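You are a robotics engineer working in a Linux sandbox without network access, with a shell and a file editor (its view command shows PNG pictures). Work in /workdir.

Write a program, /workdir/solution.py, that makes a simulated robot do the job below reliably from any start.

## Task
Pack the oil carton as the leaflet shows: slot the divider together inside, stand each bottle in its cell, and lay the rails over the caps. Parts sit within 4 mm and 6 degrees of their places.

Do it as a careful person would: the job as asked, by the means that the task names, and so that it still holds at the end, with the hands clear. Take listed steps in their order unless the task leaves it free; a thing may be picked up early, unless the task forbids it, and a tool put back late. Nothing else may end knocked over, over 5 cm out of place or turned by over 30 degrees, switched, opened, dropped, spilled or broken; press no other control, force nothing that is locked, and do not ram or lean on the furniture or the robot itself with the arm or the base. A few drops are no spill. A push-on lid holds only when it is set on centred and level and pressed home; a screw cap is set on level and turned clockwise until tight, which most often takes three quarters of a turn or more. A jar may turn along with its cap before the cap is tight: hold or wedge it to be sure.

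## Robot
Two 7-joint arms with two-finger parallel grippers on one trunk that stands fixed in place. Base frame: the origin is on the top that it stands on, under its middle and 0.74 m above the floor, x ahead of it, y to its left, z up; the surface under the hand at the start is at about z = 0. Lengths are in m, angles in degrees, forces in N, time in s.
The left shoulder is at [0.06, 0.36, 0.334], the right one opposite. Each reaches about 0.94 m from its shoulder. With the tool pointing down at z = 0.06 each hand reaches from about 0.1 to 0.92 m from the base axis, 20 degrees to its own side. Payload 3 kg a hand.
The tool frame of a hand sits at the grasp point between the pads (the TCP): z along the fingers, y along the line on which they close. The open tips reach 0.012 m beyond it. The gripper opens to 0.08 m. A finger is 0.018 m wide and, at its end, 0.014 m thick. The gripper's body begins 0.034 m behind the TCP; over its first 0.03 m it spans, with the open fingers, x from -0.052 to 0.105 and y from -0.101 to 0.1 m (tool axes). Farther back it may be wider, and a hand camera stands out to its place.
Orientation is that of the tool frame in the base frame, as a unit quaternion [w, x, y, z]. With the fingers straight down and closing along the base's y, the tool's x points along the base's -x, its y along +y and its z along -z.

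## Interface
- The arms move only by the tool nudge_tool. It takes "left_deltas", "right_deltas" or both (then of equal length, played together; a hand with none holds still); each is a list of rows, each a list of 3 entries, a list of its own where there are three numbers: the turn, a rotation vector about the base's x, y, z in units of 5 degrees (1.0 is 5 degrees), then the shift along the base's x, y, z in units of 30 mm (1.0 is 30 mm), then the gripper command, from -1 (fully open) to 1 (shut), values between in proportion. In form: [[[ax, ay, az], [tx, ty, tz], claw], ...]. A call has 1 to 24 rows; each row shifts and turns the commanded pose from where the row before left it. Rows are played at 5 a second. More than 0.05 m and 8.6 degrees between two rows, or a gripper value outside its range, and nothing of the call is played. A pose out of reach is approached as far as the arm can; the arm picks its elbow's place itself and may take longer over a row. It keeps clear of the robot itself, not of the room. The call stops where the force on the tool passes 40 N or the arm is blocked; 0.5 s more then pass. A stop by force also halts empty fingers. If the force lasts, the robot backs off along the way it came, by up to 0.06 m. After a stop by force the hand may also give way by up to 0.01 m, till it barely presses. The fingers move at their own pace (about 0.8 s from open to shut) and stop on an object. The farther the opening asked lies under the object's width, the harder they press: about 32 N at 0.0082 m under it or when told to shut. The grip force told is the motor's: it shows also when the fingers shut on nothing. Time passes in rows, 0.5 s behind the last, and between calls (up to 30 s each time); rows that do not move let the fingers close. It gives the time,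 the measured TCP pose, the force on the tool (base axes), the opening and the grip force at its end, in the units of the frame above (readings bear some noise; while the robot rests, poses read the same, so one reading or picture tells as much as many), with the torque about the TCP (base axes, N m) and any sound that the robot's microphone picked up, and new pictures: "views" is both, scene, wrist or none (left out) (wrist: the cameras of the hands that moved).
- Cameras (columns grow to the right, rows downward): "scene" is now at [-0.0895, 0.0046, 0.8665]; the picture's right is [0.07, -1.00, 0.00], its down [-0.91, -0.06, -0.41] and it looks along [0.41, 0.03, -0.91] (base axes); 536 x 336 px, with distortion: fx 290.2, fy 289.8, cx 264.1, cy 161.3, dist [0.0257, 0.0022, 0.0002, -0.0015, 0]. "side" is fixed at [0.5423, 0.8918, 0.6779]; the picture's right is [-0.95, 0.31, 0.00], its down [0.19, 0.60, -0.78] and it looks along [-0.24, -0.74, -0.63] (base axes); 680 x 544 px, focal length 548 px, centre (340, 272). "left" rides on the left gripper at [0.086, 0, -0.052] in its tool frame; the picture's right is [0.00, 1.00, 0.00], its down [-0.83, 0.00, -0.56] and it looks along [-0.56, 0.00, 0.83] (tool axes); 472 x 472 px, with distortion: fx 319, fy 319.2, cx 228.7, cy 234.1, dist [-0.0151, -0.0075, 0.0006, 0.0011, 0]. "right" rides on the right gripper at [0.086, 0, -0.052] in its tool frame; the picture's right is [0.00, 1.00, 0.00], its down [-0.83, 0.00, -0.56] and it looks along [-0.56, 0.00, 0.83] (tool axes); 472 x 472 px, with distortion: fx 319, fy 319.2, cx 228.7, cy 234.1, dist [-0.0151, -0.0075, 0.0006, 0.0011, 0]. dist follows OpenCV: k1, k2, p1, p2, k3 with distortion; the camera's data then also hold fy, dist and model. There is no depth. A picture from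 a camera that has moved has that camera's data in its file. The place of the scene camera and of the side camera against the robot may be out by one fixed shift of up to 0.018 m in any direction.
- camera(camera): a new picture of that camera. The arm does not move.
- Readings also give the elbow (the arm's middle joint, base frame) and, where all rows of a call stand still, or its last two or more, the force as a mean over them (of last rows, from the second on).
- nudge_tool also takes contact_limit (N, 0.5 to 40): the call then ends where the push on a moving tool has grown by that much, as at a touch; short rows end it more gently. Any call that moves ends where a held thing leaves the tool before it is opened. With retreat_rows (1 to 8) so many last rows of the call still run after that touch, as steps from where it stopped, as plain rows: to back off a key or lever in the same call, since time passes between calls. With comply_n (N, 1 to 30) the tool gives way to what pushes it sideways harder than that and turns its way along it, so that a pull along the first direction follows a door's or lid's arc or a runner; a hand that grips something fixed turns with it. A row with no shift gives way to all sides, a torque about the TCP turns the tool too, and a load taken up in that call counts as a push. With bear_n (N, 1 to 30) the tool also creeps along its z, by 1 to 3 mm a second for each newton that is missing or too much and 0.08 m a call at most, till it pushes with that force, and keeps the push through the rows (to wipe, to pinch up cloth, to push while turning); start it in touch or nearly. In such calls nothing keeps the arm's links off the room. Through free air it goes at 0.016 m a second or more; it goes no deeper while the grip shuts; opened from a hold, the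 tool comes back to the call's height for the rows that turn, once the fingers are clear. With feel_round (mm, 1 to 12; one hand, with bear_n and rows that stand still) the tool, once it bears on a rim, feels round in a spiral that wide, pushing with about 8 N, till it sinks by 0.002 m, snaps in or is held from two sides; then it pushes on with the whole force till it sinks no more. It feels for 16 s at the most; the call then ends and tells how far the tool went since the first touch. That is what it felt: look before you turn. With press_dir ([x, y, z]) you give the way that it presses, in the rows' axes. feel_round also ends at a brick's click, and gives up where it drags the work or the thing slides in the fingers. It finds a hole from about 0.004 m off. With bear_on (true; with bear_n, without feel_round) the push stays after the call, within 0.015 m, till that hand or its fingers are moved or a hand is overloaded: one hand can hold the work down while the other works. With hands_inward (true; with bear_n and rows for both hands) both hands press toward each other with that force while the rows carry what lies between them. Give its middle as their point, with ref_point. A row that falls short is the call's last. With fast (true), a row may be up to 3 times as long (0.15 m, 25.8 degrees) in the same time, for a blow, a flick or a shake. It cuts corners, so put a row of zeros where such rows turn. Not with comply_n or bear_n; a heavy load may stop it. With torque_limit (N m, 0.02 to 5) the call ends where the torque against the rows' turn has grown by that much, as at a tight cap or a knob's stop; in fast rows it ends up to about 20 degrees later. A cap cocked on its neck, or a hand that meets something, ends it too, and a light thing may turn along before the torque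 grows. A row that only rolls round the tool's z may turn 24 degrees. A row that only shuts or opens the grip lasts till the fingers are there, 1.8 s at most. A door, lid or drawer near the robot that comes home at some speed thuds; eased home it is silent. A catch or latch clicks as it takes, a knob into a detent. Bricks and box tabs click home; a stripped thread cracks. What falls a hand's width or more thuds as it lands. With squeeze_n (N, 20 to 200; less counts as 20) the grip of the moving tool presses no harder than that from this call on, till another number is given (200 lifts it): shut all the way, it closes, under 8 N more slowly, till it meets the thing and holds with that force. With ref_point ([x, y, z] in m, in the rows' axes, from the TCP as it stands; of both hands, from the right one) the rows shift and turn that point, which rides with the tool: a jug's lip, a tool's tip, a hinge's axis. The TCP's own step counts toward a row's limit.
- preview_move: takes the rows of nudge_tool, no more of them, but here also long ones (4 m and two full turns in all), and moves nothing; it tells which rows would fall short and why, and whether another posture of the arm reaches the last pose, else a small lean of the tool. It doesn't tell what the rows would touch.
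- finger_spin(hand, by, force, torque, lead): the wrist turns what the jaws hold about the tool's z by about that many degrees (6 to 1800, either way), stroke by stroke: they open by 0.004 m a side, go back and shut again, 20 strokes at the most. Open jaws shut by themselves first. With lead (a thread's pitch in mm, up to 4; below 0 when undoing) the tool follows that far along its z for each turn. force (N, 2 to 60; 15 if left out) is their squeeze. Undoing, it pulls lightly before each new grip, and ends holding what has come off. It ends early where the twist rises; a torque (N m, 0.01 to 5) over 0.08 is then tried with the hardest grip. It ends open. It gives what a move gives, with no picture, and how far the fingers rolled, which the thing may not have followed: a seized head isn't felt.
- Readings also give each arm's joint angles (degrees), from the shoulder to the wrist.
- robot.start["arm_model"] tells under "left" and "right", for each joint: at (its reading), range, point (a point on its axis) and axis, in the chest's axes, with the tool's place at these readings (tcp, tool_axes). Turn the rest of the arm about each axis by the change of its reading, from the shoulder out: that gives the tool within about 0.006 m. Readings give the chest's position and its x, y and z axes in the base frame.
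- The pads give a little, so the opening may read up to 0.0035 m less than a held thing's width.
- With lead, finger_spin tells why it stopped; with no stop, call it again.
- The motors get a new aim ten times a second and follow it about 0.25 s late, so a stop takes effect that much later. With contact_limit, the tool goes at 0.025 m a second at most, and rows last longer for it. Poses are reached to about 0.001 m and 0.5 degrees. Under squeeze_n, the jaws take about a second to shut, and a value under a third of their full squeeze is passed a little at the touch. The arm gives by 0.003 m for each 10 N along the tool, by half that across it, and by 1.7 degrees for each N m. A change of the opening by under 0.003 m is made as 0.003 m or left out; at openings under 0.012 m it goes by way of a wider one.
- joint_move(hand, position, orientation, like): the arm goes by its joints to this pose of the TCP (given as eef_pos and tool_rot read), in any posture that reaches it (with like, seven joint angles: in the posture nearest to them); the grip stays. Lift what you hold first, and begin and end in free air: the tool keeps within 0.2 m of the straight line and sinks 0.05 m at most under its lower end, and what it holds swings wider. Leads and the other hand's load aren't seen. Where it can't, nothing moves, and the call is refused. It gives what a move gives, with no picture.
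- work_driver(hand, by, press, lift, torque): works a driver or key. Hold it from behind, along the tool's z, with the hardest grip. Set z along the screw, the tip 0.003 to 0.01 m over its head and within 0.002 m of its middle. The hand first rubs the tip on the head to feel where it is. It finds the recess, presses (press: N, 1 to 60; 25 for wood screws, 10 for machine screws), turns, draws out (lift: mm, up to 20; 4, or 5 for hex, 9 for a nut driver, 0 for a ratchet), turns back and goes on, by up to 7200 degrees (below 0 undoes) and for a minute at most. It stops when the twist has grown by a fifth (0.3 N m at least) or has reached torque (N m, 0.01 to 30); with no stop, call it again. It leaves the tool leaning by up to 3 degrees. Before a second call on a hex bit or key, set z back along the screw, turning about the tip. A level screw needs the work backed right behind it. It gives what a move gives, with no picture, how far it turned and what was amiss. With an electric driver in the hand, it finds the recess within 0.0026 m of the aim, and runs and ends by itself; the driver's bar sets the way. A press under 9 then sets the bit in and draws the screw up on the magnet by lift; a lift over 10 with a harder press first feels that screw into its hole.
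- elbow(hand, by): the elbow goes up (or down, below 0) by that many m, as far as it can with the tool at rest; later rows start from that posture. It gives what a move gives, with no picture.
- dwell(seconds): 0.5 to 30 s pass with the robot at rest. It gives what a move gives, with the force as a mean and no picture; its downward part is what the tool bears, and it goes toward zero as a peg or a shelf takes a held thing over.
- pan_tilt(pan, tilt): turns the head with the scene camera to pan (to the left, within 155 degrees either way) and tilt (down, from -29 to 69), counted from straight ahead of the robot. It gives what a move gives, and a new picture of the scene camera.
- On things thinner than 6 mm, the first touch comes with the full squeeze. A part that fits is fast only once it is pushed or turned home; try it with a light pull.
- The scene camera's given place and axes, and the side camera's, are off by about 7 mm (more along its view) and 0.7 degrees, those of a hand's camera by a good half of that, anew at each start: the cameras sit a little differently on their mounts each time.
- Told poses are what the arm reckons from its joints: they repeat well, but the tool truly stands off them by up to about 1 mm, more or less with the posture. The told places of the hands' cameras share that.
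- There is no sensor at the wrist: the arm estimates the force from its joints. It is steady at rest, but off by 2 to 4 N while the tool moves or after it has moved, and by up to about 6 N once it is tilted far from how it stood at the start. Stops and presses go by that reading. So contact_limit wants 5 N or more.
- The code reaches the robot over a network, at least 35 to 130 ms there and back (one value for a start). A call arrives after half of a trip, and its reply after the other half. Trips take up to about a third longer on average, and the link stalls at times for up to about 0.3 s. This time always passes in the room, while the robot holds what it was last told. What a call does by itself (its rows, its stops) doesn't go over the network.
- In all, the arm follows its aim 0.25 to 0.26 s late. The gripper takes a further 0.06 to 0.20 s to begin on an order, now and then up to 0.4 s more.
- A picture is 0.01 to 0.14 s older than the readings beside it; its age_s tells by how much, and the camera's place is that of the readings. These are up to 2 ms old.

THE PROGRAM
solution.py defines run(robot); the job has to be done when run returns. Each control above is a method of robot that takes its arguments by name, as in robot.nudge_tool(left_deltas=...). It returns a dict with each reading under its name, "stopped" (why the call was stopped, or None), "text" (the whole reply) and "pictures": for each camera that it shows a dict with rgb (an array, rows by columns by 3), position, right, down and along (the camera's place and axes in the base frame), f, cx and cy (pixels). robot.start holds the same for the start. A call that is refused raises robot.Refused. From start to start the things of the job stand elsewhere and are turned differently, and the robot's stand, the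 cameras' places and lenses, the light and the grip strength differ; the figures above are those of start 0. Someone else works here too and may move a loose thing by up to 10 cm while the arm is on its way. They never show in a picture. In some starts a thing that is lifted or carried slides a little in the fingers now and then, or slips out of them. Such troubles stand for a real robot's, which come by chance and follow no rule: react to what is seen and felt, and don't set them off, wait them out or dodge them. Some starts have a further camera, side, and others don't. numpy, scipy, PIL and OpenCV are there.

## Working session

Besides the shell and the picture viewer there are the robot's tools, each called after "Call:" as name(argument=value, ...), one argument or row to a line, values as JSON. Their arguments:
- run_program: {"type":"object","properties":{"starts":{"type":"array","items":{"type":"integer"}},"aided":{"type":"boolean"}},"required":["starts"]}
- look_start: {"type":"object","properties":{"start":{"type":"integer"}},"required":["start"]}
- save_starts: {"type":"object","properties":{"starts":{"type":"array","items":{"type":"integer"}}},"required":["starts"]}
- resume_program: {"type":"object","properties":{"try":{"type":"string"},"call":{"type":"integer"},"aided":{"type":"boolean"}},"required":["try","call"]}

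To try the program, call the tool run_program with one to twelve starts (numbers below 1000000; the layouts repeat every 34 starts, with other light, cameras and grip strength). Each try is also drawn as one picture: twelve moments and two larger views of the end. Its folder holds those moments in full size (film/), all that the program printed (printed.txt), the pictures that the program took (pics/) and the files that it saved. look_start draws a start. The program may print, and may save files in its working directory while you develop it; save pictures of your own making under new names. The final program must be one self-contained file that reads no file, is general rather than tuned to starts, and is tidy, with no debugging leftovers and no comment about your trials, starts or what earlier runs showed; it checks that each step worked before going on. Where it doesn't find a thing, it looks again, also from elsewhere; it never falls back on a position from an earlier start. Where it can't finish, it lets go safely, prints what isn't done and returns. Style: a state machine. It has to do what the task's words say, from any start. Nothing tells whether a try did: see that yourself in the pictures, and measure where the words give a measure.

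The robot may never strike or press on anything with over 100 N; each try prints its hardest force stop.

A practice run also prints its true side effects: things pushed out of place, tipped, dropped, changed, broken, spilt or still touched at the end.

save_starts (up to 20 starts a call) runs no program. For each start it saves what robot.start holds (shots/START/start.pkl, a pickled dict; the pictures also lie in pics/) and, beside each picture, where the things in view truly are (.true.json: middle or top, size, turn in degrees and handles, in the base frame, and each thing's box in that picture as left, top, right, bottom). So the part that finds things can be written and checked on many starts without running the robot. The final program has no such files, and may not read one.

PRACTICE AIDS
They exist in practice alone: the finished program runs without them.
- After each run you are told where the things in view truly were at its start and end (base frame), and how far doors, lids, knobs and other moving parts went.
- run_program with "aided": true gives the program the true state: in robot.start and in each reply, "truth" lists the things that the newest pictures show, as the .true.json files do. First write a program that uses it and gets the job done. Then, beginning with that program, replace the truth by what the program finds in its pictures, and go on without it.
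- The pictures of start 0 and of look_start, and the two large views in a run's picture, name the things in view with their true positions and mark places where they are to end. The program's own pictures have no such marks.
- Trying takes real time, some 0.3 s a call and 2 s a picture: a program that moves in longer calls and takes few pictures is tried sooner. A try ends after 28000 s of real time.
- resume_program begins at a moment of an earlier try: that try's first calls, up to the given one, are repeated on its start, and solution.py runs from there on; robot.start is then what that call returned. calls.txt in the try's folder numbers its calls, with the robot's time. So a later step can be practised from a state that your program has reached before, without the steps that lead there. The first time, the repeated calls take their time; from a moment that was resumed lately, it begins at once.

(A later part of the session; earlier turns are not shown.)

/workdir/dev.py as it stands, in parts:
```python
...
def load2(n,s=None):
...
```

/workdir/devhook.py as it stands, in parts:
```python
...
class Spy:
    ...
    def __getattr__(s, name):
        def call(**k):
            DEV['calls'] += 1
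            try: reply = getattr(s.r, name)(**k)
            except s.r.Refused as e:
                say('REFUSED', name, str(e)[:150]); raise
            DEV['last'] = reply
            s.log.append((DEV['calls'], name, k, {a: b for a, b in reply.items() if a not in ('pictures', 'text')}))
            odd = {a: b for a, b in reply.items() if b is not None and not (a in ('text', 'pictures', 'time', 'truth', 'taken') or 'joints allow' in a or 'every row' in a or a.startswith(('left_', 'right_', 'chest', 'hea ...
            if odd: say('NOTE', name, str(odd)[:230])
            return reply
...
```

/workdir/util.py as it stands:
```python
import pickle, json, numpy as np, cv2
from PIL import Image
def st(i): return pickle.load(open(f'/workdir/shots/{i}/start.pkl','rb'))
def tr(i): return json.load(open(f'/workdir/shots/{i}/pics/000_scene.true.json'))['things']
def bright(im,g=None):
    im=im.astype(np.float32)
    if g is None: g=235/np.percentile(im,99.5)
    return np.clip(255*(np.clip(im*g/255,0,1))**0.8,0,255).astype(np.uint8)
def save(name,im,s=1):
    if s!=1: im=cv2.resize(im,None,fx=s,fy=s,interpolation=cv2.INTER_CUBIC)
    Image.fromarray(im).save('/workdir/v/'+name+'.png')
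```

Call:
run_program(
  starts=[103,108,110,113,115,116,117,118,119,120,121,122],
)

```text
start 103: the program ran to its end; ended at 605 s after 491 calls; force stops 0; side effects: none; picture: runs/012_start103/film.png
truly, at the start (base frame, m): oil carton middle [0.176, 0.051, 0.038], turned -74.0 degrees; short strip middle [0.339, 0.24, 0.039], turned -177.0 degrees; short strip middle [0.337, 0.274, 0.039], turned -177.0 degrees; short strip middle [0.335, 0.309, 0.039], turned -177.0 degrees; long strip middle [0.333, 0.344, 0.039], turned -177.0 degrees; long strip middle [0.331, 0.379, 0.039], turned -177.0 degrees; blue oil bottle middle [0.359, -0.15, 0.048], turned -179.0 degrees; green oil bottle middle [0.088, -0.125, 0.048], turned 178.0 degrees; green oil bottle middle [0.454, -0.37, 0.048], turned 146.0 degrees; blue oil bottle middle [0.484, -0.001, 0.048], turned -111.0 degrees; orange oil bottle middle [0.147, -0.208, 0.048], turned -4.0 degrees; orange oil bottle middle [0.331, -0.225, 0.048], turned -142.0 degrees; orange oil bottle middle [0.499, -0.249, 0.048], turned -102.0 degrees; orange oil bottle middle [0.177, -0.304, 0.048], turned -97.0 degrees; blue oil bottle middle [0.362, 0.018, 0.048], turned -43.0 degrees; green oil bottle middle [0.347, 0.145, 0.048], turned -176.0 degrees
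truly, at the end (base frame, m): oil carton middle [0.174, 0.051, 0.038], turned -74.0 degrees; short strip middle [0.161, 0.098, 0.037], turned -164.0 degrees; short strip middle [0.174, 0.051, 0.037], turned -163.0 degrees; short strip middle [0.188, 0.004, 0.037], turned -163.0 degrees; long strip middle [0.198, 0.058, 0.037], turned 106.0 degrees; long strip middle [0.151, 0.044, 0.037], turned 106.0 degrees; blue oil bottle middle [0.147, -0.035, 0.054], turned -179.0 degrees; green oil bottle middle [0.119, 0.06, 0.054], turned 149.0 degrees; green oil bottle middle [0.227, 0.041, 0.054], turned 162.0 degrees; blue oil bottle middle [0.201, 0.135, 0.054], turned -140.0 degrees; orange oil bottle middle [0.168, 0.075, 0.054], turned -77.0 degrees; orange oil bottle middle [0.181, 0.026, 0.054], turned -111.0 degrees; orange oil bottle middle [0.195, -0.02, 0.054], turned -41.0 degrees; orange oil bottle middle [0.154, 0.121, 0.054], turned -97.0 degrees; blue oil bottle middle [0.241, -0.008, 0.054], turned 3.0 degrees; green oil bottle middle [0.215, 0.089, 0.054], turned -174.0 degrees
The carton is packed.

start 108: the program ran to its end; ended at 722 s after 549 calls; force stops 0; side effects: none; picture: runs/012_start108/film.png
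truly, at the start (base frame, m): oil carton middle [0.205, 0.016, 0.038], turned 16.0 degrees; short strip middle [0.402, 0.169, 0.039], turned 178.0 degrees; short strip middle [0.403, 0.204, 0.039], turned 178.0 degrees; short strip middle [0.404, 0.239, 0.039], turned 178.0 degrees; long strip middle [0.406, 0.274, 0.039], turned 178.0 degrees; long strip middle [0.407, 0.309, 0.039], turned 178.0 degrees; blue oil bottle middle [0.473, 0.099, 0.048], turned 146.0 degrees; green oil bottle middle [0.196, -0.411, 0.048], turned -148.0 degrees; green oil bottle middle [0.414, -0.129, 0.048], turned -39.0 degrees; blue oil bottle middle [0.341, -0.136, 0.048], turned -155.0 degrees; orange oil bottle middle [0.155, -0.233, 0.048], turned 56.0 degrees; orange oil bottle middle [0.406, -0.221, 0.048], turned 119.0 degrees; orange oil bottle middle [0.478, 0.016, 0.048], turned 158.0 degrees; orange oil bottle middle [0.321, -0.229, 0.048], turned 135.0 degrees; blue oil bottle middle [0.533, -0.254, 0.048], turned 2.0 degrees; green oil bottle middle [0.357, -0.395, 0.048], turned 37.0 degrees
truly, at the end (base frame, m): oil carton middle [0.203, 0.017, 0.038], turned 17.0 degrees; short strip middle [0.203, 0.016, 0.037], turned 107.0 degrees; short strip middle [0.156, 0.002, 0.037], turned 107.0 degrees; short strip middle [0.25, 0.03, 0.037], turned 107.0 degrees; long strip middle [0.21, -0.007, 0.037], turned -163.0 degrees; long strip middle [0.196, 0.04, 0.037], turned -163.0 degrees; blue oil bottle middle [0.147, -0.051, 0.054], turned 177.0 degrees; green oil bottle middle [0.21, 0.07, 0.054], turned -161.0 degrees; green oil bottle middle [0.165, 0.056, 0.054], turned -22.0 degrees; blue oil bottle middle [0.118, 0.043, 0.054], turned 162.0 degrees;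 orange oil bottle middle [0.273, 0.037, 0.054], turned 28.0 degrees; orange oil bottle middle [0.179, 0.009, 0.054], turned 150.0 degrees; orange oil bottle middle [0.132, -0.004, 0.054], turned 129.0 degrees; orange oil bottle middle [0.226, 0.023, 0.054], turned 167.0 degrees; blue oil bottle middle [0.287, -0.01, 0.054], turned 33.0 degrees; green oil bottle middle [0.241, -0.024, 0.054], turned 113.0 degrees
The carton is packed.

start 110: the program ran to its end; ended at 542 s after 442 calls; force stops 0; side effects: none; picture: runs/012_start110/film.png
truly, at the start (base frame, m): oil carton middle [0.314, 0.02, 0.038], turned -90.0 degrees; short strip middle [0.297, 0.163, 0.039], turned 180.0 degrees; short strip middle [0.298, 0.198, 0.039], turned 180.0 degrees; short strip middle [0.298, 0.233, 0.039], turned 180.0 degrees; long strip middle [0.298, 0.268, 0.039], turned 180.0 degrees; long strip middle [0.298, 0.303, 0.039], turned 180.0 degrees; blue oil bottle middle [0.44, 0.059, 0.048], turned -42.0 degrees; green oil bottle middle [0.193, 0.002, 0.048], turned 111.0 degrees; green oil bottle middle [0.245, -0.44, 0.048], turned -117.0 degrees; blue oil bottle middle [0.278, -0.229, 0.048], turned 94.0 degrees; orange oil bottle middle [0.15, -0.168, 0.048], turned 169.0 degrees; orange oil bottle middle [0.135, -0.074, 0.048], turned 110.0 degrees; orange oil bottle middle [0.238, -0.15, 0.048], turned -57.0 degrees; orange oil bottle middle [0.556, -0.287, 0.048], turned 49.0 degrees; blue oil bottle middle [0.361, -0.293, 0.048], turned 78.0 degrees; green oil bottle middle [0.34, -0.137, 0.048], turned -157.0 degrees
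truly, at the end (base frame, m): oil carton middle [0.311, 0.02, 0.038], turned -90.0 degrees; short strip middle [0.311, 0.068, 0.037], turned 180.0 degrees; short strip middle [0.312, 0.02, 0.037], turned 180.0 degrees; short strip middle [0.312, -0.029, 0.037], turned -180.0 degrees; long strip middle [0.336, 0.019, 0.037], turned 90.0 degrees; long strip middle [0.287, 0.02, 0.037], turned -90.0 degrees; blue oil bottle middle [0.262, -0.053, 0.054], turned 3.0 degrees; green oil bottle middle [0.361, 0.044, 0.054], turned 82.0 degrees; green oil bottle middle [0.262, 0.044, 0.054], turned -102.0 degrees; blue oil bottle middle [0.361, 0.093, 0.054], turned 18.0 degrees; orange oil bottle middle [0.312, 0.093, 0.054], turned -176.0 degrees; orange oil bottle middle [0.311, 0.044, 0.054], turned 110.0 degrees; orange oil bottle middle [0.311, -0.004, 0.054], turned -12.0 degrees; orange oil bottle middle [0.311, -0.054, 0.054], turned 109.0 degrees; blue oil bottle middle [0.262, 0.094, 0.054], turned 33.0 degrees; green oil bottle middle [0.262, -0.004, 0.054], turned -142.0 degrees
The carton is packed.

start 113: the program ran to its end; ended at 1095 s after 751 calls; force stops 5, the hardest at 46 N; side effects: none; picture: runs/012_start113/film.png
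truly, at the start (base frame, m): oil carton middle [0.156, 0.158, 0.038], turned 177.0 degrees; short strip middle [0.334, 0.323, 0.039], turned -171.0 degrees; short strip middle [0.329, 0.357, 0.039], turned -171.0 degrees; short strip middle [0.324, 0.392, 0.039], turned -171.0 degrees; long strip middle [0.318, 0.426, 0.039], turned -171.0 degrees; long strip middle [0.313, 0.461, 0.039], turned -171.0 degrees; blue oil bottle middle [0.482, -0.134, 0.048], turned 10.0 degrees; green oil bottle middle [0.377, -0.022, 0.048], turned 7.0 degrees; green oil bottle middle [0.37, -0.14, 0.048], turned -103.0 degrees; blue oil bottle middle [0.379, 0.091, 0.048], turned -131.0 degrees; orange oil bottle middle [0.302, -0.052, 0.048], turned 27.0 degrees; orange oil bottle middle [0.305, 0.022, 0.048], turned 50.0 degrees; orange oil bottle middle [0.028, -0.092, 0.048], turned 11.0 degrees; orange oil bottle middle [0.314, -0.269, 0.048], turned -64.0 degrees; blue oil bottle middle [0.348, 0.256, 0.048], turned -175.0 degrees; green oil bottle middle [0.089, 0.016, 0.048], turned 98.0 degrees
truly, at the end (base frame, m): oil carton middle [0.155, 0.158, 0.038], turned 177.0 degrees; short strip middle [0.106, 0.162, 0.037], turned 87.0 degrees; short strip middle [0.204, 0.156, 0.037], turned -93.0 degrees; short strip middle [0.155, 0.159, 0.037], turned 87.0 degrees; long strip middle [0.154, 0.134, 0.037], turned 177.0 degrees; long strip middle [0.156, 0.183, 0.037], turned 177.0 degrees; blue oil bottle middle [0.225, 0.105, 0.054], turned 37.0 degrees; green oil bottle middle [0.128, 0.11, 0.054], turned -41.0 degrees; green oil bottle middle [0.177, 0.109, 0.054], turned -47.0 degrees; blue oil bottle middle [0.085, 0.21, 0.054], turned -149.0 degrees; orange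 oil bottle middle [0.179, 0.156, 0.054], turned 24.0 degrees; orange oil bottle middle [0.082, 0.162, 0.054], turned -13.0 degrees; orange oil bottle middle [0.229, 0.155, 0.054], turned 23.0 degrees; orange oil bottle middle [0.13, 0.159, 0.054], turned -81.0 degrees; blue oil bottle middle [0.079, 0.113, 0.054], turned 138.0 degrees; green oil bottle middle [0.182, 0.205, 0.054], turned 110.0 degrees
Not packed: rail

start 115: the program ran to its end; ended at 1047 s after 755 calls; force stops 0; side effects: none; picture: runs/012_start115/film.png
truly, at the start (base frame, m): oil carton middle [0.271, 0.173, 0.038], turned -93.0 degrees; short strip middle [0.263, 0.318, 0.039], turned 178.0 degrees; short strip middle [0.264, 0.353, 0.039], turned 178.0 degrees; short strip middle [0.265, 0.388, 0.039], turned 178.0 degrees; long strip middle [0.266, 0.423, 0.039], turned 178.0 degrees; long strip middle [0.267, 0.458, 0.039], turned 178.0 degrees; blue oil bottle middle [0.307, -0.16, 0.048], turned 120.0 degrees; green oil bottle middle [0.223, 0.013, 0.048], turned 66.0 degrees; green oil bottle middle [0.088, 0.111, 0.048], turned -72.0 degrees; blue oil bottle middle [0.147, 0.236, 0.048], turned -3.0 degrees; orange oil bottle middle [0.399, -0.029, 0.048], turned 16.0 degrees; orange oil bottle middle [0.309, -0.063, 0.048], turned 13.0 degrees; orange oil bottle middle [0.078, -0.084, 0.048], turned -106.0 degrees; orange oil bottle middle [0.496, -0.12, 0.048], turned -107.0 degrees; blue oil bottle middle [0.122, 0.008, 0.048], turned -1.0 degrees; green oil bottle middle [0.322, 0.006, 0.048], turned -144.0 degrees
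truly, at the end (base frame, m): oil carton middle [0.27, 0.174, 0.038], turned -93.0 degrees; short strip middle [0.273, 0.223, 0.037], turned 177.0 degrees; short strip middle [0.268, 0.126, 0.037], turned 177.0 degrees; short strip middle [0.27, 0.174, 0.037], turned 177.0 degrees; long strip middle [0.246, 0.176, 0.037], turned 87.0 degrees; long strip middle [0.295, 0.173, 0.037], turned 87.0 degrees; blue oil bottle middle [0.218, 0.103, 0.054], turned 132.0 degrees; green oil bottle middle [0.321, 0.196, 0.054], turned 123.0 degrees; green oil bottle middle [0.222, 0.201, 0.054], turned -75.0 degrees; blue oil bottle middle [0.225, 0.251, 0.054], turned 25.0 degrees; orange oil bottle middle [0.268, 0.149, 0.054], turned 13.0 degrees; orange oil bottle middle [0.271, 0.199, 0.054], turned -5.0 degrees; orange oil bottle middle [0.274, 0.246, 0.054], turned -124.0 degrees; orange oil bottle middle [0.269, 0.101, 0.054], turned -50.0 degrees; blue oil bottle middle [0.322, 0.245, 0.054], turned -18.0 degrees; green oil bottle middle [0.22, 0.153, 0.054], turned 170.0 degrees
Not packed: rail

start 116: the program ran to its end; ended at 803 s after 582 calls; force stops 0; side effects: none; picture: runs/012_start116/film.png
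truly, at the start (base frame, m): oil carton middle [0.264, 0.17, 0.038], turned -90.0 degrees; short strip middle [0.369, 0.326, 0.039], turned -171.0 degrees; short strip middle [0.363, 0.36, 0.039], turned -171.0 degrees; short strip middle [0.357, 0.395, 0.039], turned -171.0 degrees; long strip middle [0.352, 0.429, 0.039], turned -171.0 degrees; long strip middle [0.346, 0.464, 0.039], turned -171.0 degrees; blue oil bottle middle [0.384, 0.223, 0.048], turned 19.0 degrees; green oil bottle middle [0.094, -0.017, 0.048], turned -28.0 degrees; green oil bottle middle [0.092, 0.066, 0.048], turned 93.0 degrees; blue oil bottle middle [0.217, 0.012, 0.048], turned 51.0 degrees; orange oil bottle middle [0.283, 0.018, 0.048], turned 91.0 degrees; orange oil bottle middle [0.052, -0.147, 0.048], turned 7.0 degrees; orange oil bottle middle [0.355, 0.009, 0.048], turned 74.0 degrees; orange oil bottle middle [0.421, -0.132, 0.048], turned -52.0 degrees; blue oil bottle middle [0.201, -0.104, 0.048], turned 125.0 degrees; green oil bottle middle [0.275, -0.086, 0.048], turned -19.0 degrees
truly, at the end (base frame, m): oil carton middle [0.262, 0.172, 0.038], turned -89.0 degrees; short strip middle [0.261, 0.221, 0.037], turned -179.0 degrees; short strip middle [0.262, 0.171, 0.037], turned -179.0 degrees; short strip middle [0.262, 0.123, 0.037], turned -179.0 degrees; long strip middle [0.237, 0.172, 0.037], turned 91.0 degrees; long strip middle [0.286, 0.172, 0.037], turned 91.0 degrees; blue oil bottle middle [0.311, 0.098, 0.054], turned 65.0 degrees; green oil bottle middle [0.212, 0.196, 0.054], turned -30.0 degrees; green oil bottle middle [0.31, 0.197, 0.054], turned 64.0 degrees; blue oil bottle middle [0.31, 0.247, 0.054], turned -128.0 degrees; orange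 oil bottle middle [0.263, 0.196, 0.054], turned 76.0 degrees; orange oil bottle middle [0.262, 0.246, 0.054], turned -67.0 degrees; orange oil bottle middle [0.263, 0.098, 0.054], turned 44.0 degrees; orange oil bottle middle [0.262, 0.149, 0.054], turned -36.0 degrees; blue oil bottle middle [0.212, 0.245, 0.054], turned 95.0 degrees; green oil bottle middle [0.213, 0.147, 0.054], turned -33.0 degrees
Not packed: rail

start 117: the program ran to its end; ended at 1044 s after 766 calls; force stops 0; side effects: none; picture: runs/012_start117/film.png
truly, at the start (base frame, m): oil carton middle [0.252, 0.118, 0.038], turned -87.0 degrees; short strip middle [0.328, 0.263, 0.039], turned -180.0 degrees; short strip middle [0.328, 0.298, 0.039], turned -180.0 degrees; short strip middle [0.328, 0.333, 0.039], turned -180.0 degrees; long strip middle [0.328, 0.368, 0.039], turned -180.0 degrees; long strip middle [0.328, 0.403, 0.039], turned -180.0 degrees; blue oil bottle middle [0.172, -0.076, 0.048], turned 68.0 degrees; green oil bottle middle [0.33, -0.052, 0.048], turned 173.0 degrees; green oil bottle middle [0.436, -0.019, 0.048], turned 2.0 degrees; blue oil bottle middle [0.407, 0.109, 0.048], turned -117.0 degrees; orange oil bottle middle [0.092, -0.23, 0.048], turned -66.0 degrees; orange oil bottle middle [0.081, 0.047, 0.048], turned -86.0 degrees; orange oil bottle middle [0.11, 0.158, 0.048], turned 147.0 degrees; orange oil bottle middle [0.248, -0.232, 0.048], turned 33.0 degrees; blue oil bottle middle [0.394, -0.194, 0.048], turned 167.0 degrees; green oil bottle middle [0.147, -0.148, 0.048], turned -94.0 degrees
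truly, at the end (base frame, m): oil carton middle [0.252, 0.12, 0.038], turned -86.0 degrees; short strip middle [0.252, 0.12, 0.037], turned -176.0 degrees; short strip middle [0.255, 0.071, 0.037], turned -176.0 degrees; short strip middle [0.248, 0.168, 0.037], turned -176.0 degrees; long strip middle [0.227, 0.118, 0.037], turned 94.0 degrees; long strip middle [0.276, 0.121, 0.037], turned 94.0 degrees; blue oil bottle middle [0.198, 0.19, 0.054], turned 12.0 degrees; green oil bottle middle [0.301, 0.147, 0.054], turned -173.0 degrees; green oil bottle middle [0.303, 0.098, 0.054], turned 6.0 degrees; blue oil bottle middle [0.306, 0.05, 0.054], turned 140.0 degrees; orange oil bottle middle [0.247, 0.194, 0.054], turned -105.0 degrees; orange oil bottle middle [0.25, 0.145, 0.054], turned -53.0 degrees; orange oil bottle middle [0.253, 0.095, 0.054], turned -150.0 degrees; orange oil bottle middle [0.257, 0.047, 0.054], turned 67.0 degrees; blue oil bottle middle [0.298, 0.197, 0.054], turned 6.0 degrees; green oil bottle middle [0.203, 0.14, 0.054], turned -135.0 degrees
Not packed: rail

start 118: the program ran to its end; ended at 651 s after 500 calls; force stops 0; side effects: none; picture: runs/012_start118/film.png
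truly, at the start (base frame, m): oil carton middle [0.296, 0.044, 0.038], turned -87.0 degrees; short strip middle [0.349, 0.225, 0.039], turned -176.0 degrees; short strip middle [0.347, 0.26, 0.039], turned -176.0 degrees; short strip middle [0.344, 0.295, 0.039], turned -176.0 degrees; long strip middle [0.342, 0.33, 0.039], turned -176.0 degrees; long strip middle [0.34, 0.364, 0.039], turned -176.0 degrees; blue oil bottle middle [0.444, -0.054, 0.048], turned -76.0 degrees; green oil bottle middle [0.338, -0.114, 0.048], turned 129.0 degrees; green oil bottle middle [0.192, -0.158, 0.048], turned 44.0 degrees; blue oil bottle middle [0.528, -0.216, 0.048], turned -101.0 degrees; orange oil bottle middle [0.124, -0.038, 0.048], turned 26.0 degrees; orange oil bottle middle [0.377, -0.225, 0.048], turned -10.0 degrees; orange oil bottle middle [0.608, -0.266, 0.048], turned 41.0 degrees; orange oil bottle middle [0.534, -0.12, 0.048], turned -173.0 degrees; blue oil bottle middle [0.126, -0.252, 0.048], turned -107.0 degrees; green oil bottle middle [0.457, -0.162, 0.048], turned 24.0 degrees
truly, at the end (base frame, m): oil carton middle [0.295, 0.046, 0.038], turned -87.0 degrees; short strip middle [0.294, 0.045, 0.037], turned -177.0 degrees; short strip middle [0.298, -0.003, 0.037], turned -177.0 degrees; short strip middle [0.293, 0.094, 0.037], turned -177.0 degrees; long strip middle [0.319, 0.047, 0.037], turned 93.0 degrees; long strip middle [0.27, 0.044, 0.037], turned 93.0 degrees; blue oil bottle middle [0.348, -0.026, 0.054], turned -59.0 degrees; green oil bottle middle [0.247, 0.019, 0.054], turned 132.0 degrees; green oil bottle middle [0.244, 0.067, 0.054], turned 31.0 degrees; blue oil bottle middle [0.34, 0.12, 0.054], turned 36.0 degrees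; orange oil bottle middle [0.293, 0.07, 0.054], turned 0.0 degrees; orange oil bottle middle [0.297, -0.028, 0.054], turned 38.0 degrees; orange oil bottle middle [0.296, 0.021, 0.054], turned 59.0 degrees; orange oil bottle middle [0.29, 0.119, 0.054], turned -109.0 degrees; blue oil bottle middle [0.241, 0.117, 0.054], turned 151.0 degrees; green oil bottle middle [0.344, 0.024, 0.054], turned 26.0 degrees
The carton is packed.

start 119: the program ran to its end; ended at 534 s after 448 calls; force stops 0; side effects: none; picture: runs/012_start119/film.png
truly, at the start (base frame, m): oil carton middle [0.29, 0.013, 0.038], turned -84.0 degrees; short strip middle [0.354, 0.183, 0.039], turned 170.0 degrees; short strip middle [0.36, 0.218, 0.039], turned 170.0 degrees; short strip middle [0.365, 0.252, 0.039], turned 170.0 degrees; long strip middle [0.371, 0.287, 0.039], turned 170.0 degrees; long strip middle [0.377, 0.321, 0.039], turned 170.0 degrees; blue oil bottle middle [0.259, -0.16, 0.048], turned 57.0 degrees; green oil bottle middle [0.165, -0.07, 0.048], turned 11.0 degrees; green oil bottle middle [0.489, -0.192, 0.048], turned 120.0 degrees; blue oil bottle middle [0.156, 0.071, 0.048], turned -150.0 degrees; orange oil bottle middle [0.304, -0.237, 0.048], turned -45.0 degrees; orange oil bottle middle [0.376, -0.247, 0.048], turned 55.0 degrees; orange oil bottle middle [0.499, -0.314, 0.048], turned 135.0 degrees; orange oil bottle middle [0.241, -0.427, 0.048], turned 155.0 degrees; blue oil bottle middle [0.449, 0.044, 0.048], turned -88.0 degrees; green oil bottle middle [0.177, -0.193, 0.048], turned -89.0 degrees
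truly, at the end (base frame, m): oil carton middle [0.289, 0.014, 0.038], turned -84.0 degrees; short strip middle [0.283, 0.063, 0.037], turned -174.0 degrees; short strip middle [0.289, 0.015, 0.037], turned -174.0 degrees; short strip middle [0.294, -0.034, 0.037], turned -174.0 degrees; long strip middle [0.313, 0.017, 0.037], turned 96.0 degrees; long strip middle [0.264, 0.012, 0.037], turned 96.0 degrees; blue oil bottle middle [0.331, 0.092, 0.054], turned 168.0 degrees; green oil bottle middle [0.335, 0.044, 0.054], turned -28.0 degrees; green oil bottle middle [0.339, -0.004, 0.054], turned 156.0 degrees; blue oil bottle middle [0.233, 0.083, 0.054], turned 141.0 degrees; orange oil bottle middle [0.286, 0.039, 0.054], turned -55.0 degrees; orange oil bottle middle [0.291, -0.01, 0.054], turned 76.0 degrees; orange oil bottle middle [0.296, -0.059, 0.054], turned -159.0 degrees; orange oil bottle middle [0.282, 0.087, 0.054], turned -109.0 degrees; blue oil bottle middle [0.347, -0.055, 0.054], turned 98.0 degrees; green oil bottle middle [0.239, 0.032, 0.054], turned -113.0 degrees
The carton is packed.

start 120: the program ran to its end; ended at 577 s after 480 calls; force stops 0; side effects: none; picture: runs/012_start120/film.png
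truly, at the start (base frame, m): oil carton middle [0.314, 0.07, 0.038], turned -90.0 degrees; short strip middle [0.338, 0.229, 0.039], turned 167.0 degrees; short strip middle [0.345, 0.263, 0.039], turned 167.0 degrees; short strip middle [0.353, 0.297, 0.039], turned 167.0 degrees; long strip middle [0.361, 0.331, 0.039], turned 167.0 degrees; long strip middle [0.369, 0.365, 0.039], turned 167.0 degrees; blue oil bottle middle [0.085, 0.107, 0.048], turned -93.0 degrees; green oil bottle middle [0.25, -0.225, 0.048], turned -51.0 degrees; green oil bottle middle [0.304, -0.153, 0.048], turned -150.0 degrees; blue oil bottle middle [0.448, -0.022, 0.048], turned -126.0 degrees; orange oil bottle middle [0.456, -0.101, 0.048], turned -106.0 degrees; orange oil bottle middle [0.373, -0.252, 0.048], turned 30.0 degrees; orange oil bottle middle [0.331, -0.08, 0.048], turned -56.0 degrees; orange oil bottle middle [0.561, -0.257, 0.048], turned -114.0 degrees; blue oil bottle middle [0.439, 0.101, 0.048], turned -133.0 degrees; green oil bottle middle [0.481, -0.277, 0.048], turned -135.0 degrees
truly, at the end (base frame, m): oil carton middle [0.311, 0.071, 0.038], turned -90.0 degrees; short strip middle [0.312, 0.07, 0.037], turned -180.0 degrees; short strip middle [0.312, 0.021, 0.037], turned -179.0 degrees; short strip middle [0.311, 0.119, 0.037], turned -180.0 degrees; long strip middle [0.287, 0.07, 0.037], turned 90.0 degrees; long strip middle [0.336, 0.071, 0.037], turned 90.0 degrees; blue oil bottle middle [0.262, 0.144, 0.054], turned -48.0 degrees; green oil bottle middle [0.262, 0.095, 0.054], turned -51.0 degrees; green oil bottle middle [0.36, 0.095, 0.054], turned -179.0 degrees; blue oil bottle middle [0.361, 0.145, 0.054], turned 54.0 degrees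; orange oil bottle middle [0.311, 0.046, 0.054], turned -106.0 degrees; orange oil bottle middle [0.311, 0.095, 0.054], turned 45.0 degrees; orange oil bottle middle [0.311, 0.145, 0.054], turned -145.0 degrees; orange oil bottle middle [0.311, -0.004, 0.054], turned -54.0 degrees; blue oil bottle middle [0.36, -0.003, 0.054], turned -73.0 degrees; green oil bottle middle [0.36, 0.046, 0.054], turned -121.0 degrees
The carton is packed.

start 121: the program ran to its end; ended at 585 s after 461 calls; force stops 0; side effects: none; picture: runs/012_start121/film.png
truly, at the start (base frame, m): oil carton middle [0.314, 0.02, 0.038], turned -90.0 degrees; short strip middle [0.275, 0.17, 0.039], turned 172.0 degrees; short strip middle [0.28, 0.204, 0.039], turned 172.0 degrees; short strip middle [0.285, 0.239, 0.039], turned 172.0 degrees; long strip middle [0.289, 0.274, 0.039], turned 172.0 degrees; long strip middle [0.294, 0.308, 0.039], turned 172.0 degrees; blue oil bottle middle [0.478, -0.042, 0.048], turned 72.0 degrees; green oil bottle middle [0.433, 0.074, 0.048], turned -83.0 degrees; green oil bottle middle [0.201, -0.037, 0.048], turned -3.0 degrees; blue oil bottle middle [0.256, -0.175, 0.048], turned -140.0 degrees; orange oil bottle middle [0.131, -0.073, 0.048], turned 69.0 degrees; orange oil bottle middle [0.183, -0.243, 0.048], turned 44.0 degrees; orange oil bottle middle [0.297, -0.277, 0.048], turned -6.0 degrees; orange oil bottle middle [0.641, -0.212, 0.048], turned -56.0 degrees; blue oil bottle middle [0.335, -0.127, 0.048], turned -167.0 degrees; green oil bottle middle [0.463, -0.218, 0.048], turned -159.0 degrees
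truly, at the end (base frame, m): oil carton middle [0.312, 0.018, 0.038], turned -90.0 degrees; short strip middle [0.313, 0.018, 0.037], turned -180.0 degrees; short strip middle [0.312, -0.031, 0.037], turned -179.0 degrees; short strip middle [0.312, 0.066, 0.037], turned -179.0 degrees; long strip middle [0.337, 0.018, 0.037], turned -90.0 degrees; long strip middle [0.288, 0.017, 0.037], turned -90.0 degrees; blue oil bottle middle [0.361, 0.091, 0.054], turned -122.0 degrees; green oil bottle middle [0.362, -0.007, 0.054], turned -83.0 degrees; green oil bottle middle [0.264, 0.043, 0.054], turned -17.0 degrees; blue oil bottle middle [0.262, 0.092, 0.054], turned -169.0 degrees; orange oil bottle middle [0.314, -0.055, 0.054], turned 85.0 degrees; orange oil bottle middle [0.312, 0.042, 0.054], turned -16.0 degrees; orange oil bottle middle [0.312, -0.007, 0.054], turned -35.0 degrees; orange oil bottle middle [0.313, 0.093, 0.054], turned 169.0 degrees; blue oil bottle middle [0.264, -0.055, 0.054], turned -166.0 degrees; green oil bottle middle [0.264, -0.007, 0.054], turned -158.0 degrees
The carton is packed.

start 122: the program ran to its end; ended at 717 s after 541 calls; force stops 0; side effects: none; picture: runs/012_start122/film.png
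truly, at the start (base frame, m): oil carton middle [0.264, 0.155, 0.038], turned -95.0 degrees; short strip middle [0.265, 0.325, 0.039], turned 178.0 degrees; short strip middle [0.266, 0.36, 0.039], turned 178.0 degrees; short strip middle [0.268, 0.395, 0.039], turned 178.0 degrees; long strip middle [0.269, 0.43, 0.039], turned 178.0 degrees; long strip middle [0.27, 0.465, 0.039], turned 178.0 degrees; blue oil bottle middle [0.23, -0.007, 0.048], turned 165.0 degrees; green oil bottle middle [0.13, -0.044, 0.048], turned -149.0 degrees; green oil bottle middle [0.367, -0.269, 0.048], turned 132.0 degrees; blue oil bottle middle [0.121, -0.128, 0.048], turned 4.0 degrees; orange oil bottle middle [0.378, -0.074, 0.048], turned -78.0 degrees; orange oil bottle middle [0.335, -0.141, 0.048], turned -166.0 degrees; orange oil bottle middle [0.399, 0.066, 0.048], turned -97.0 degrees; orange oil bottle middle [0.044, -0.134, 0.048], turned 22.0 degrees; blue oil bottle middle [0.302, -0.076, 0.048], turned 87.0 degrees; green oil bottle middle [0.137, 0.198, 0.048], turned 17.0 degrees
truly, at the end (base frame, m): oil carton middle [0.263, 0.157, 0.038], turned -94.0 degrees; short strip middle [0.259, 0.108, 0.037], turned 176.0 degrees; short strip middle [0.267, 0.205, 0.037], turned 175.0 degrees; short strip middle [0.263, 0.157, 0.037], turned 176.0 degrees; long strip middle [0.239, 0.158, 0.037], turned 86.0 degrees; long strip middle [0.288, 0.155, 0.037], turned 86.0 degrees; blue oil bottle middle [0.318, 0.227, 0.054], turned -34.0 degrees; green oil bottle middle [0.313, 0.177, 0.054], turned -108.0 degrees; green oil bottle middle [0.211, 0.135, 0.054], turned 142.0 degrees; blue oil bottle middle [0.219, 0.234, 0.054], turned -45.0 degrees; orange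 oil bottle middle [0.26, 0.132, 0.054], turned -67.0 degrees; orange oil bottle middle [0.264, 0.18, 0.054], turned -171.0 degrees; orange oil bottle middle [0.258, 0.084, 0.054], turned -131.0 degrees; orange oil bottle middle [0.269, 0.229, 0.054], turned 33.0 degrees; blue oil bottle middle [0.208, 0.087, 0.054], turned 98.0 degrees; green oil bottle middle [0.215, 0.185, 0.054], turned 89.0 degrees
The carton is packed.
```

```bash
cd /workdir && cat > ev.py <<'E'
# compact event list of a run: python ev.py RUN [START...]
import sys,glob,re
for f in sorted(glob.glob('/workdir/runs/%03d_start*/out.txt'%int(sys.argv[1]))):
    s=f.split('start')[1].split('/')[0]
    if sys.argv[2:] and s not in sys.argv[2:]: continue
    out=[]; kind=''; prev=''
    for l in open(f):
        w=l.split(); tag=w[1] if len(w)>1 else ''; t=' '.join(w[2:]); e=None
        nums=[float(x) for x in re.findall(r'-?\d+\.\d*',t)]
        if t.startswith('plan'): kind=w[3]; e=('aside:'+kind) if not t.endswith('slot') else None
        elif t.startswith('held') and (nums[0]<0.7 or max(map(abs,nums[1:7]))>1.2): e='held:%s%s'%(kind,[nums[0],nums[1],nums[3],nums[5]])
        elif t.startswith('sight') and (nums[0]<0.6 or max(map(abs,nums[1:3]))>4): e='sight:%s%s'%(w[3],nums[:3])
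        elif t.startswith('NOTE'): e='stop(%s %s)'%(kind,'touch' if 'as much as was asked' in t else t[5:110])
        elif t.startswith('route') and 'None' in t: e='noroute'
        elif t.startswith(('LOST','BADLY','NO PLAN','REFUSED','CRASH')): e=t[:70]+(' '+kind if 'BADLY' in t else '')
        elif t in ('-- SURVEY','-- PUT_BACK') and tag!='v-1': e=t[3:]
        elif t.startswith('survey') and not any('survey' in o for o in out): e='survey:'+w[-1]
        if e and e!=prev: out.append(tag+':'+e)
        if e: prev=e
    print(s,' '.join(out)[:int(1500 if not sys.argv[2:] else 5000)]); print()
E
python ev.py 12
```

```text
103 v9:survey:bbbbgggglloooorrrsss v102:aside:orange v106:held:orange[0.85, -2.14, 0.12, 1.29]

108 v9:survey:bbbbgggglloooorrrrsss v77:noroute v78:held:green[1.0, 3.36, 1.72, -2.58] v78:stop(green touch) v116:held:rail[0.58, 0.0, 0.0, 0.0] v117:PUT_BACK v118:held:rail[0.59, 0.0, 0.0, 0.0] v119:sight:rail[0.45, -1.97, 0.34] v119:SURVEY v137:held:rail[0.97, 1.54, -4.0, -4.53] v138:SURVEY v145:held:rail[0.97, 2.62, -6.33, -6.96] v146:SURVEY v153:held:rail[0.96, 2.61, -8.23, -8.63] v155:held:rail[0.98, 2.57, -8.36, -8.55] v156:held:rail[1.0, 2.95, -7.55, -8.64]

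110 v9:survey:bbbbgggglloooorrrsss

113 v9:survey:bbbbgggglloooorrrsss v33:stop(short joint_move {'stopped': 'stopped (right hand): the force on the tool passed its limit at 40 N (the reading) v33:stop(short joint_move {'stopped': 'stopped (right hand): the force on the tool passed its limit at 46 N (the reading) v33:stop(short joint_move {'stopped': 'stopped (right hand): the force on the tool passed its limit at 40 N (the reading) v33:stop(short joint_move {'stops so far': '5, the hardest at 46 N'}) v34:stop(short nudge_tool {'stops so far': '5, the hardest at 46 N'}) v36:stop(short joint_move {'stops so far': '5, the hardest at 46 N'}) v39:stop(short nudge_tool {'stops so far': '5, the hardest at 46 N'}) v41:stop(short joint_move {'stops so far': '5, the hardest at 46 N'}) v42:stop(blue joint_move {'stops so far': '5, the hardest at 46 N'}) v43:stop(blue nudge_tool {'stops so far': '5, the hardest at 46 N'}) v45:stop(blue joint_move {'stops so far': '5, the hardest at 46 N'}) v46:stop(blue nudge_tool {'stops so far': '5, the hardest at 46 N'}) v47:stop(blue joint_move {'stops so far': '5, the hardest at 46 N'}) v48:stop(blue nudge_tool {'stops so far': '5, the hardest at 46 N'}) v50:stop(blue joint_move {'stops so far': '5, the hardest at 46 N'}) v51:stop(blue nudge_tool {'stops so far': '5, the hardest at 46 N'}) v52:stop(blue joint_move {'stops so far': '5, the hardest at 46 N'}) v53:stop(blue nudge_tool {'stops so far': '5, the hardest at 46 N'}) v55:stop(blue joint_move {'stops so far': '5, the hardest at 46

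115 v9:survey:bbbbgggglloooorrrsss v68:stop(green nudge_tool {'stopped': 'stopped in row 5 (left hand): the held thing left the tool; the commanded pose is) v68:LOST green [320.8 5.9 205.1] 0.0 v70:SURVEY v124:stop(rail nudge_tool {'stopped': 'stopped in row 7 (left hand): the held thing left the tool; the commanded pose is) v124:LOST rail [ 164.7 -155.8 162.5] 0.0113 v126:SURVEY v150:held:rail[0.69, 0.0, 0.0, 0.0] v151:SURVEY v166:held:rail[0.7, 0.24, -0.95, -4.45] v167:held:rail[0.7, 0.06, -1.15, -4.54] v168:held:rail[0.71, 0.26, 0.47, -5.29] v174:SURVEY v220:PUT_BACK v226:SURVEY v242:stop(rail touch)

116 v9:survey:bbbbgggglloooorrrsss v54:aside:blue v110:held:rail[0.69, 0.0, 0.0, 0.0] v115:held:rail[0.63, 0.0, 0.0, 0.0] v116:held:rail[0.56, 0.0, 0.0, 0.0] v125:BADLY SEATED rail v125:NO PLAN rail 1 v125:SURVEY v131:NO PLAN rail 1 v131:SURVEY v137:NO PLAN rail 1 v137:SURVEY v143:NO PLAN rail 1 v143:SURVEY v149:NO PLAN rail 1 v149:SURVEY v155:NO PLAN rail 1 v155:SURVEY v161:NO PLAN rail 1 v161:SURVEY v167:NO PLAN rail 1 v167:SURVEY v173:NO PLAN rail 1 v173:SURVEY

117 v9:survey:bbbbgggglloooorrrsss v37:stop(short touch) v75:stop(green nudge_tool {'stopped': 'stopped in row 4 (right hand): the held thing left the tool; the commanded pose i) v75:LOST green [329.6 -51.7 167.2] 0.0 v77:SURVEY v103:aside:orange v119:stop(orange nudge_tool {'stopped': 'stopped in row 4 (right hand): the held thing left the tool; the commanded pose i) v119:LOST orange [ 424.3 -224.9 173.4] 0.0 v121:SURVEY v149:held:rail[0.86, 4.6, -5.62, -13.15] v150:SURVEY v157:held:rail[0.98, 5.83, -8.64, -17.56] v158:SURVEY v165:held:rail[0.95, 6.47, -11.4, -20.51] v166:SURVEY v173:held:rail[0.94, 9.52, -15.42, -28.23] v174:SURVEY v181:held:rail[0.98, 10.94, -18.62, -29.14] v183:held:rail[0.84, 11.25, -19.53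, -28.87] v184:SURVEY v190:PUT_BACK v191:held:rail[1.0, 11.72, -20.11, -28.74] v196:PUT_BACK v207:held:rail[0.91, 0.55, -1.8, -1.82] v208:SURVEY v215:held:rail[1.0, 0.53, -1.78, -1.77] v216:SURVEY v223:held:rail[0.94, 2.17, -2.63, -7.08] v224:SURVEY v231:held:rail[0.94, 2.27, -2.75, -7.37] v232:SURVEY v232:stop(rail touch)

118 v9:survey:bbbbgggglloooorrrsss v42:stop(blue nudge_tool {'stopped': 'stopped in row 4 (left hand): the held thing left the tool; the commanded pose is) v42:LOST blue [431.9 87.3 166.7] 0.0 v44:SURVEY v107:aside:orange v121:held:rail[0.63, 0.0, 0.0, 0.0] v127:held:rail[0.58, 0.0, 0.0, 0.0]

119 v9:survey:bbbbgggglloooorrrsss v31:stop(short touch) v32:held:short[0.91, -1.68, 0.69, 1.15] v120:held:rail[0.63, 0.0, 0.0, 0.0] v121:held:rail[1.0, -0.03, -2.33, -0.16]

120 v9:survey:bbbbgggglloooorrrsss v116:held:rail[1.0, 11.62, -25.59, -27.97] v118:held:rail[0.98, 11.92, -25.39, -29.09] v120:held:rail[0.91, 11.95, -25.42, -29.14] v121:SURVEY v128:held:rail[0.98, 11.95, -25.5, -29.03] v130:held:rail[1.0, 11.95, -25.6, -28.89] v132:held:rail[0.96, 11.98, -25.59, -29.01] v133:held:rail[1.0, 11.65, -25.05, -28.94]

121 v9:survey:bbbbgggglloooorrrsss v99:noroute v114:held:rail[0.67, 0.0, 0.0, 0.0]

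122 v9:survey:bbbbgggglloooorrrrsss v77:stop(green touch) v98:aside:orange v113:held:rail[0.87, 0.25, 1.6, -0.08] v122:sight:rail[0.51, -4.8, 0.32] v122:SURVEY v141:PUT_BACK
```

```bash
cd /workdir && sed -i "s/'joints allow' in a or/'joints allow' in a or 'so far' in a or/" devhook.py; sed -i "s/elif t.startswith('NOTE'):/elif t.startswith('NOTE') and 'stopped' in t:/" ev.py; python ev.py 12 113 | cut -c400-2500; grep -v "stops so far': '5" runs/012_start113/out.txt | sed -n '/ v32 /,/ v35 /p' | cut -c1-330; cat > t.py <<'E'
from dev import *
V,D=load2(12,113)
for c,n,k,r in D['log']:
    if 108<=c<=128 and n=='joint_move': print(c,k['hand'],np.array(k['position']),np.array(k['like']).round(),'->',np.array(r[k['hand']+'_eef_pos']),np.array(r[k['hand']+'_joint angles']).round(),r[k['hand']+'_ft_force'],'other',np.array(r['left_joint angles']).round(),bool(r['stopped']))
E
python t.py
```

```text
) v69:aside:green v92:stop(green nudge_tool {'stopped': 'stopped in row 4 (left hand): the held thing left the tool; the commanded pose is) v92:LOST green [373.9 125.8 168.1] 0.0 v94:SURVEY v138:aside:rail v142:held:rail[0.98, -1.27, -5.62, 5.5] v146:held:rail[0.51, 0.89, -0.18, 0.03] v147:SURVEY v154:held:rail[0.51, -0.18, -0.39, -0.41] v155:SURVEY v162:held:rail[0.59, 1.7, -0.64, -0.95] v163:SURVEY v170:held:rail[0.65, 2.53, -0.51, -0.82] v171:SURVEY v178:held:rail[0.54, 3.07, -0.63, -0.89] v179:SURVEY v186:held:rail[0.59, 3.11, -0.42, -0.92] v187:SURVEY v193:PUT_BACK v194:held:rail[0.94, 3.91, -0.23, -0.78] v198:held:rail[0.63, -0.09, -0.39, -0.11] v199:SURVEY v206:held:rail[0.65, 1.47, -6.94, -4.68] v207:SURVEY v214:held:rail[0.59, 1.54, -6.75, -4.72] v215:SURVEY v215:stop(rail touch)

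#109 v32 held 0.95 [-0.3   0.    0.02] [0.   0.28 0.  ] 2.0
#109 v32 at seat [-0.56 -0.11  9.85] [ 0.03 -0.09  0.05]
#113 v33 carton True [0.18 0.26 0.04] 0.99 [0.19 0.27 0.04] 0.99 [0.09 0.09 0.08]
#113 v33 sight short 0.96 [-0.51 -1.09 -0.19] [-0.   0.1  0. ]
#113 v33 -- CHOOSE
#113 v33 plan short right 6.1 hold 3 [328.85 357.41] [63. 55.  9. 57. -0. 73. 60.] slot
#113 v33 route left 2 [ 64.1 -27.3  19.8 168.    2.2  69.9 -14.8] [-39.52 -38.97 -10.67 141.14  -6.85  77.44 -26.35]
#115 v33 route right 2 [-38.3 -39.3 -11.6 141.2  -7.6  77.6 -25.7] [62.99 54.58  8.7  56.63 -0.21 73.17 59.58]
#116 v33 NOTE joint_move {'stopped': 'stopped (right hand): the force on the tool passed its limit at 40 N (the readings are from after the stop); the commanded pose is now the measured one', 'stops so far': '1, the hardest at 40 N', 'stopped (right hand)
#116 v33 -- CHOOSE
#116 v33 plan short right 7.8 hold 3 [328.85 357.41] [63. 55.  9. 57. -0. 73. 60.] slot
#117 v33 NOTE joint_move {'stopped': 'stopped (right hand): the force on the tool passed its limit at 46 N (the readings are from after the stop); the commanded pose is now the measured one', 'stops so far': '2, the hardest at 46 N', 'stopped (right hand)
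#117 v33 -- CHOOSE
#117 v33 plan short right 9.8 hold 3 [328.85 357.41] [63. 55.  9. 57. -0. 73. 60.] slot
#118 v33 NOTE joint_move {'stopped': 'stopped (right hand): the force on the tool passed its limit at 40 N (the readings are from after the stop); the commanded pose is now the measured one', 'stops so far': '3, the hardest at 46 N', 'stopped (right hand)
#118 v33 -- CHOOSE
#118 v33 plan short right 11.7 hold 3 [328.85 357.41] [63. 55.  9. 57. -0. 73. 60.] slot
#119 v33 NOTE joint_move {'stopped': 'stopped (right hand): the force on the tool passed its limit at 40 N (the readings are from after the stop); the commanded pose is now the measured one', 'stops so far': '4, the hardest at 46 N', 'stopped (right hand)
#119 v33 -- CHOOSE
#119 v33 plan short right 13.7 hold 3 [328.85 357.41] [63. 55.  9. 57. -0. 73. 60.] slot
#120 v33 -- CHOOSE
#120 v33 plan short right 15.7 hold 3 [328.85 357.41] [63. 55.  9. 57. -0. 73. 60.] slot
#123 v34 sight short 0.9 [-0.6  -0.39  0.  ] [0.   0.   0.06]
#125 v35 sight short 0.94 [ 0.27 -0.04  0.  ] [ 0.    0.   -0.03]
114 left [0.35 0.41 0.31] [ -4. -38.   1. 155.  -9.  75. -37.] -> [0.35 0.41 0.31] [ -4. -38.   0. 155. -10.  76. -37.] [0.5, -0.1, -0.5] other [ -4. -38.   0. 155. -10.  76. -37.] False
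115 left [0.27 0.64 0.42] [-40. -39. -11. 141.  -7.  77. -26.] -> [0.27 0.64 0.42] [-39. -39. -11. 141.  -7.  78. -26.] [0.8, 2.0, 0.0] other [-39. -39. -11. 141.  -7.  78. -26.] False
116 right [ 0.65 -0.14  0.42] [18. 14.  4. 87. -5. 82. 28.] -> [ 0.64 -0.24  0.43] [ 9.  8.  5. 93. -6. 82. 22.] [0.0, 0.1, 1.1] other [-39. -39. -12. 141.  -7.  78. -26.] True
117 right [0.33 0.36 0.18] [63. 55.  9. 57. -0. 73. 60.] -> [ 0.64 -0.22  0.43] [10.  8.  5. 93. -5. 80. 23.] [0.8, 0.1, 0.0] other [-39. -39. -12. 141.  -7.  78. -26.] True
118 right [0.33 0.36 0.18] [63. 55.  9. 57. -0. 73. 60.] -> [ 0.65 -0.21  0.43] [11.  9.  6. 94. -5. 79. 25.] [-5.8, 0.2, 0.4] other [-39. -39. -12. 141.  -7.  78. -26.] True
119 right [0.33 0.36 0.18] [63. 55.  9. 57. -0. 73. 60.] -> [ 0.65 -0.2   0.43] [11.  9.  6. 94. -5. 78. 26.] [-1.5, 1.1, 0.5] other [-39. -39. -12. 141.  -7.  78. -26.] True
120 right [0.33 0.36 0.18] [63. 55.  9. 57. -0. 73. 60.] -> [ 0.65 -0.17  0.42] [12. 10.  7. 94. -4. 76. 28.] [-1.7, 0.7, 1.0] other [-39. -39. -12. 141.  -7.  78. -26.] True
121 right [0.33 0.36 0.18] [63. 55.  9. 57. -0. 73. 60.] -> [0.33 0.36 0.18] [63. 54.  9. 57. -0. 73. 60.] [-0.4, 0.5, 1.7] other [-39. -39. -12. 141.  -7.  78. -26.] False
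```

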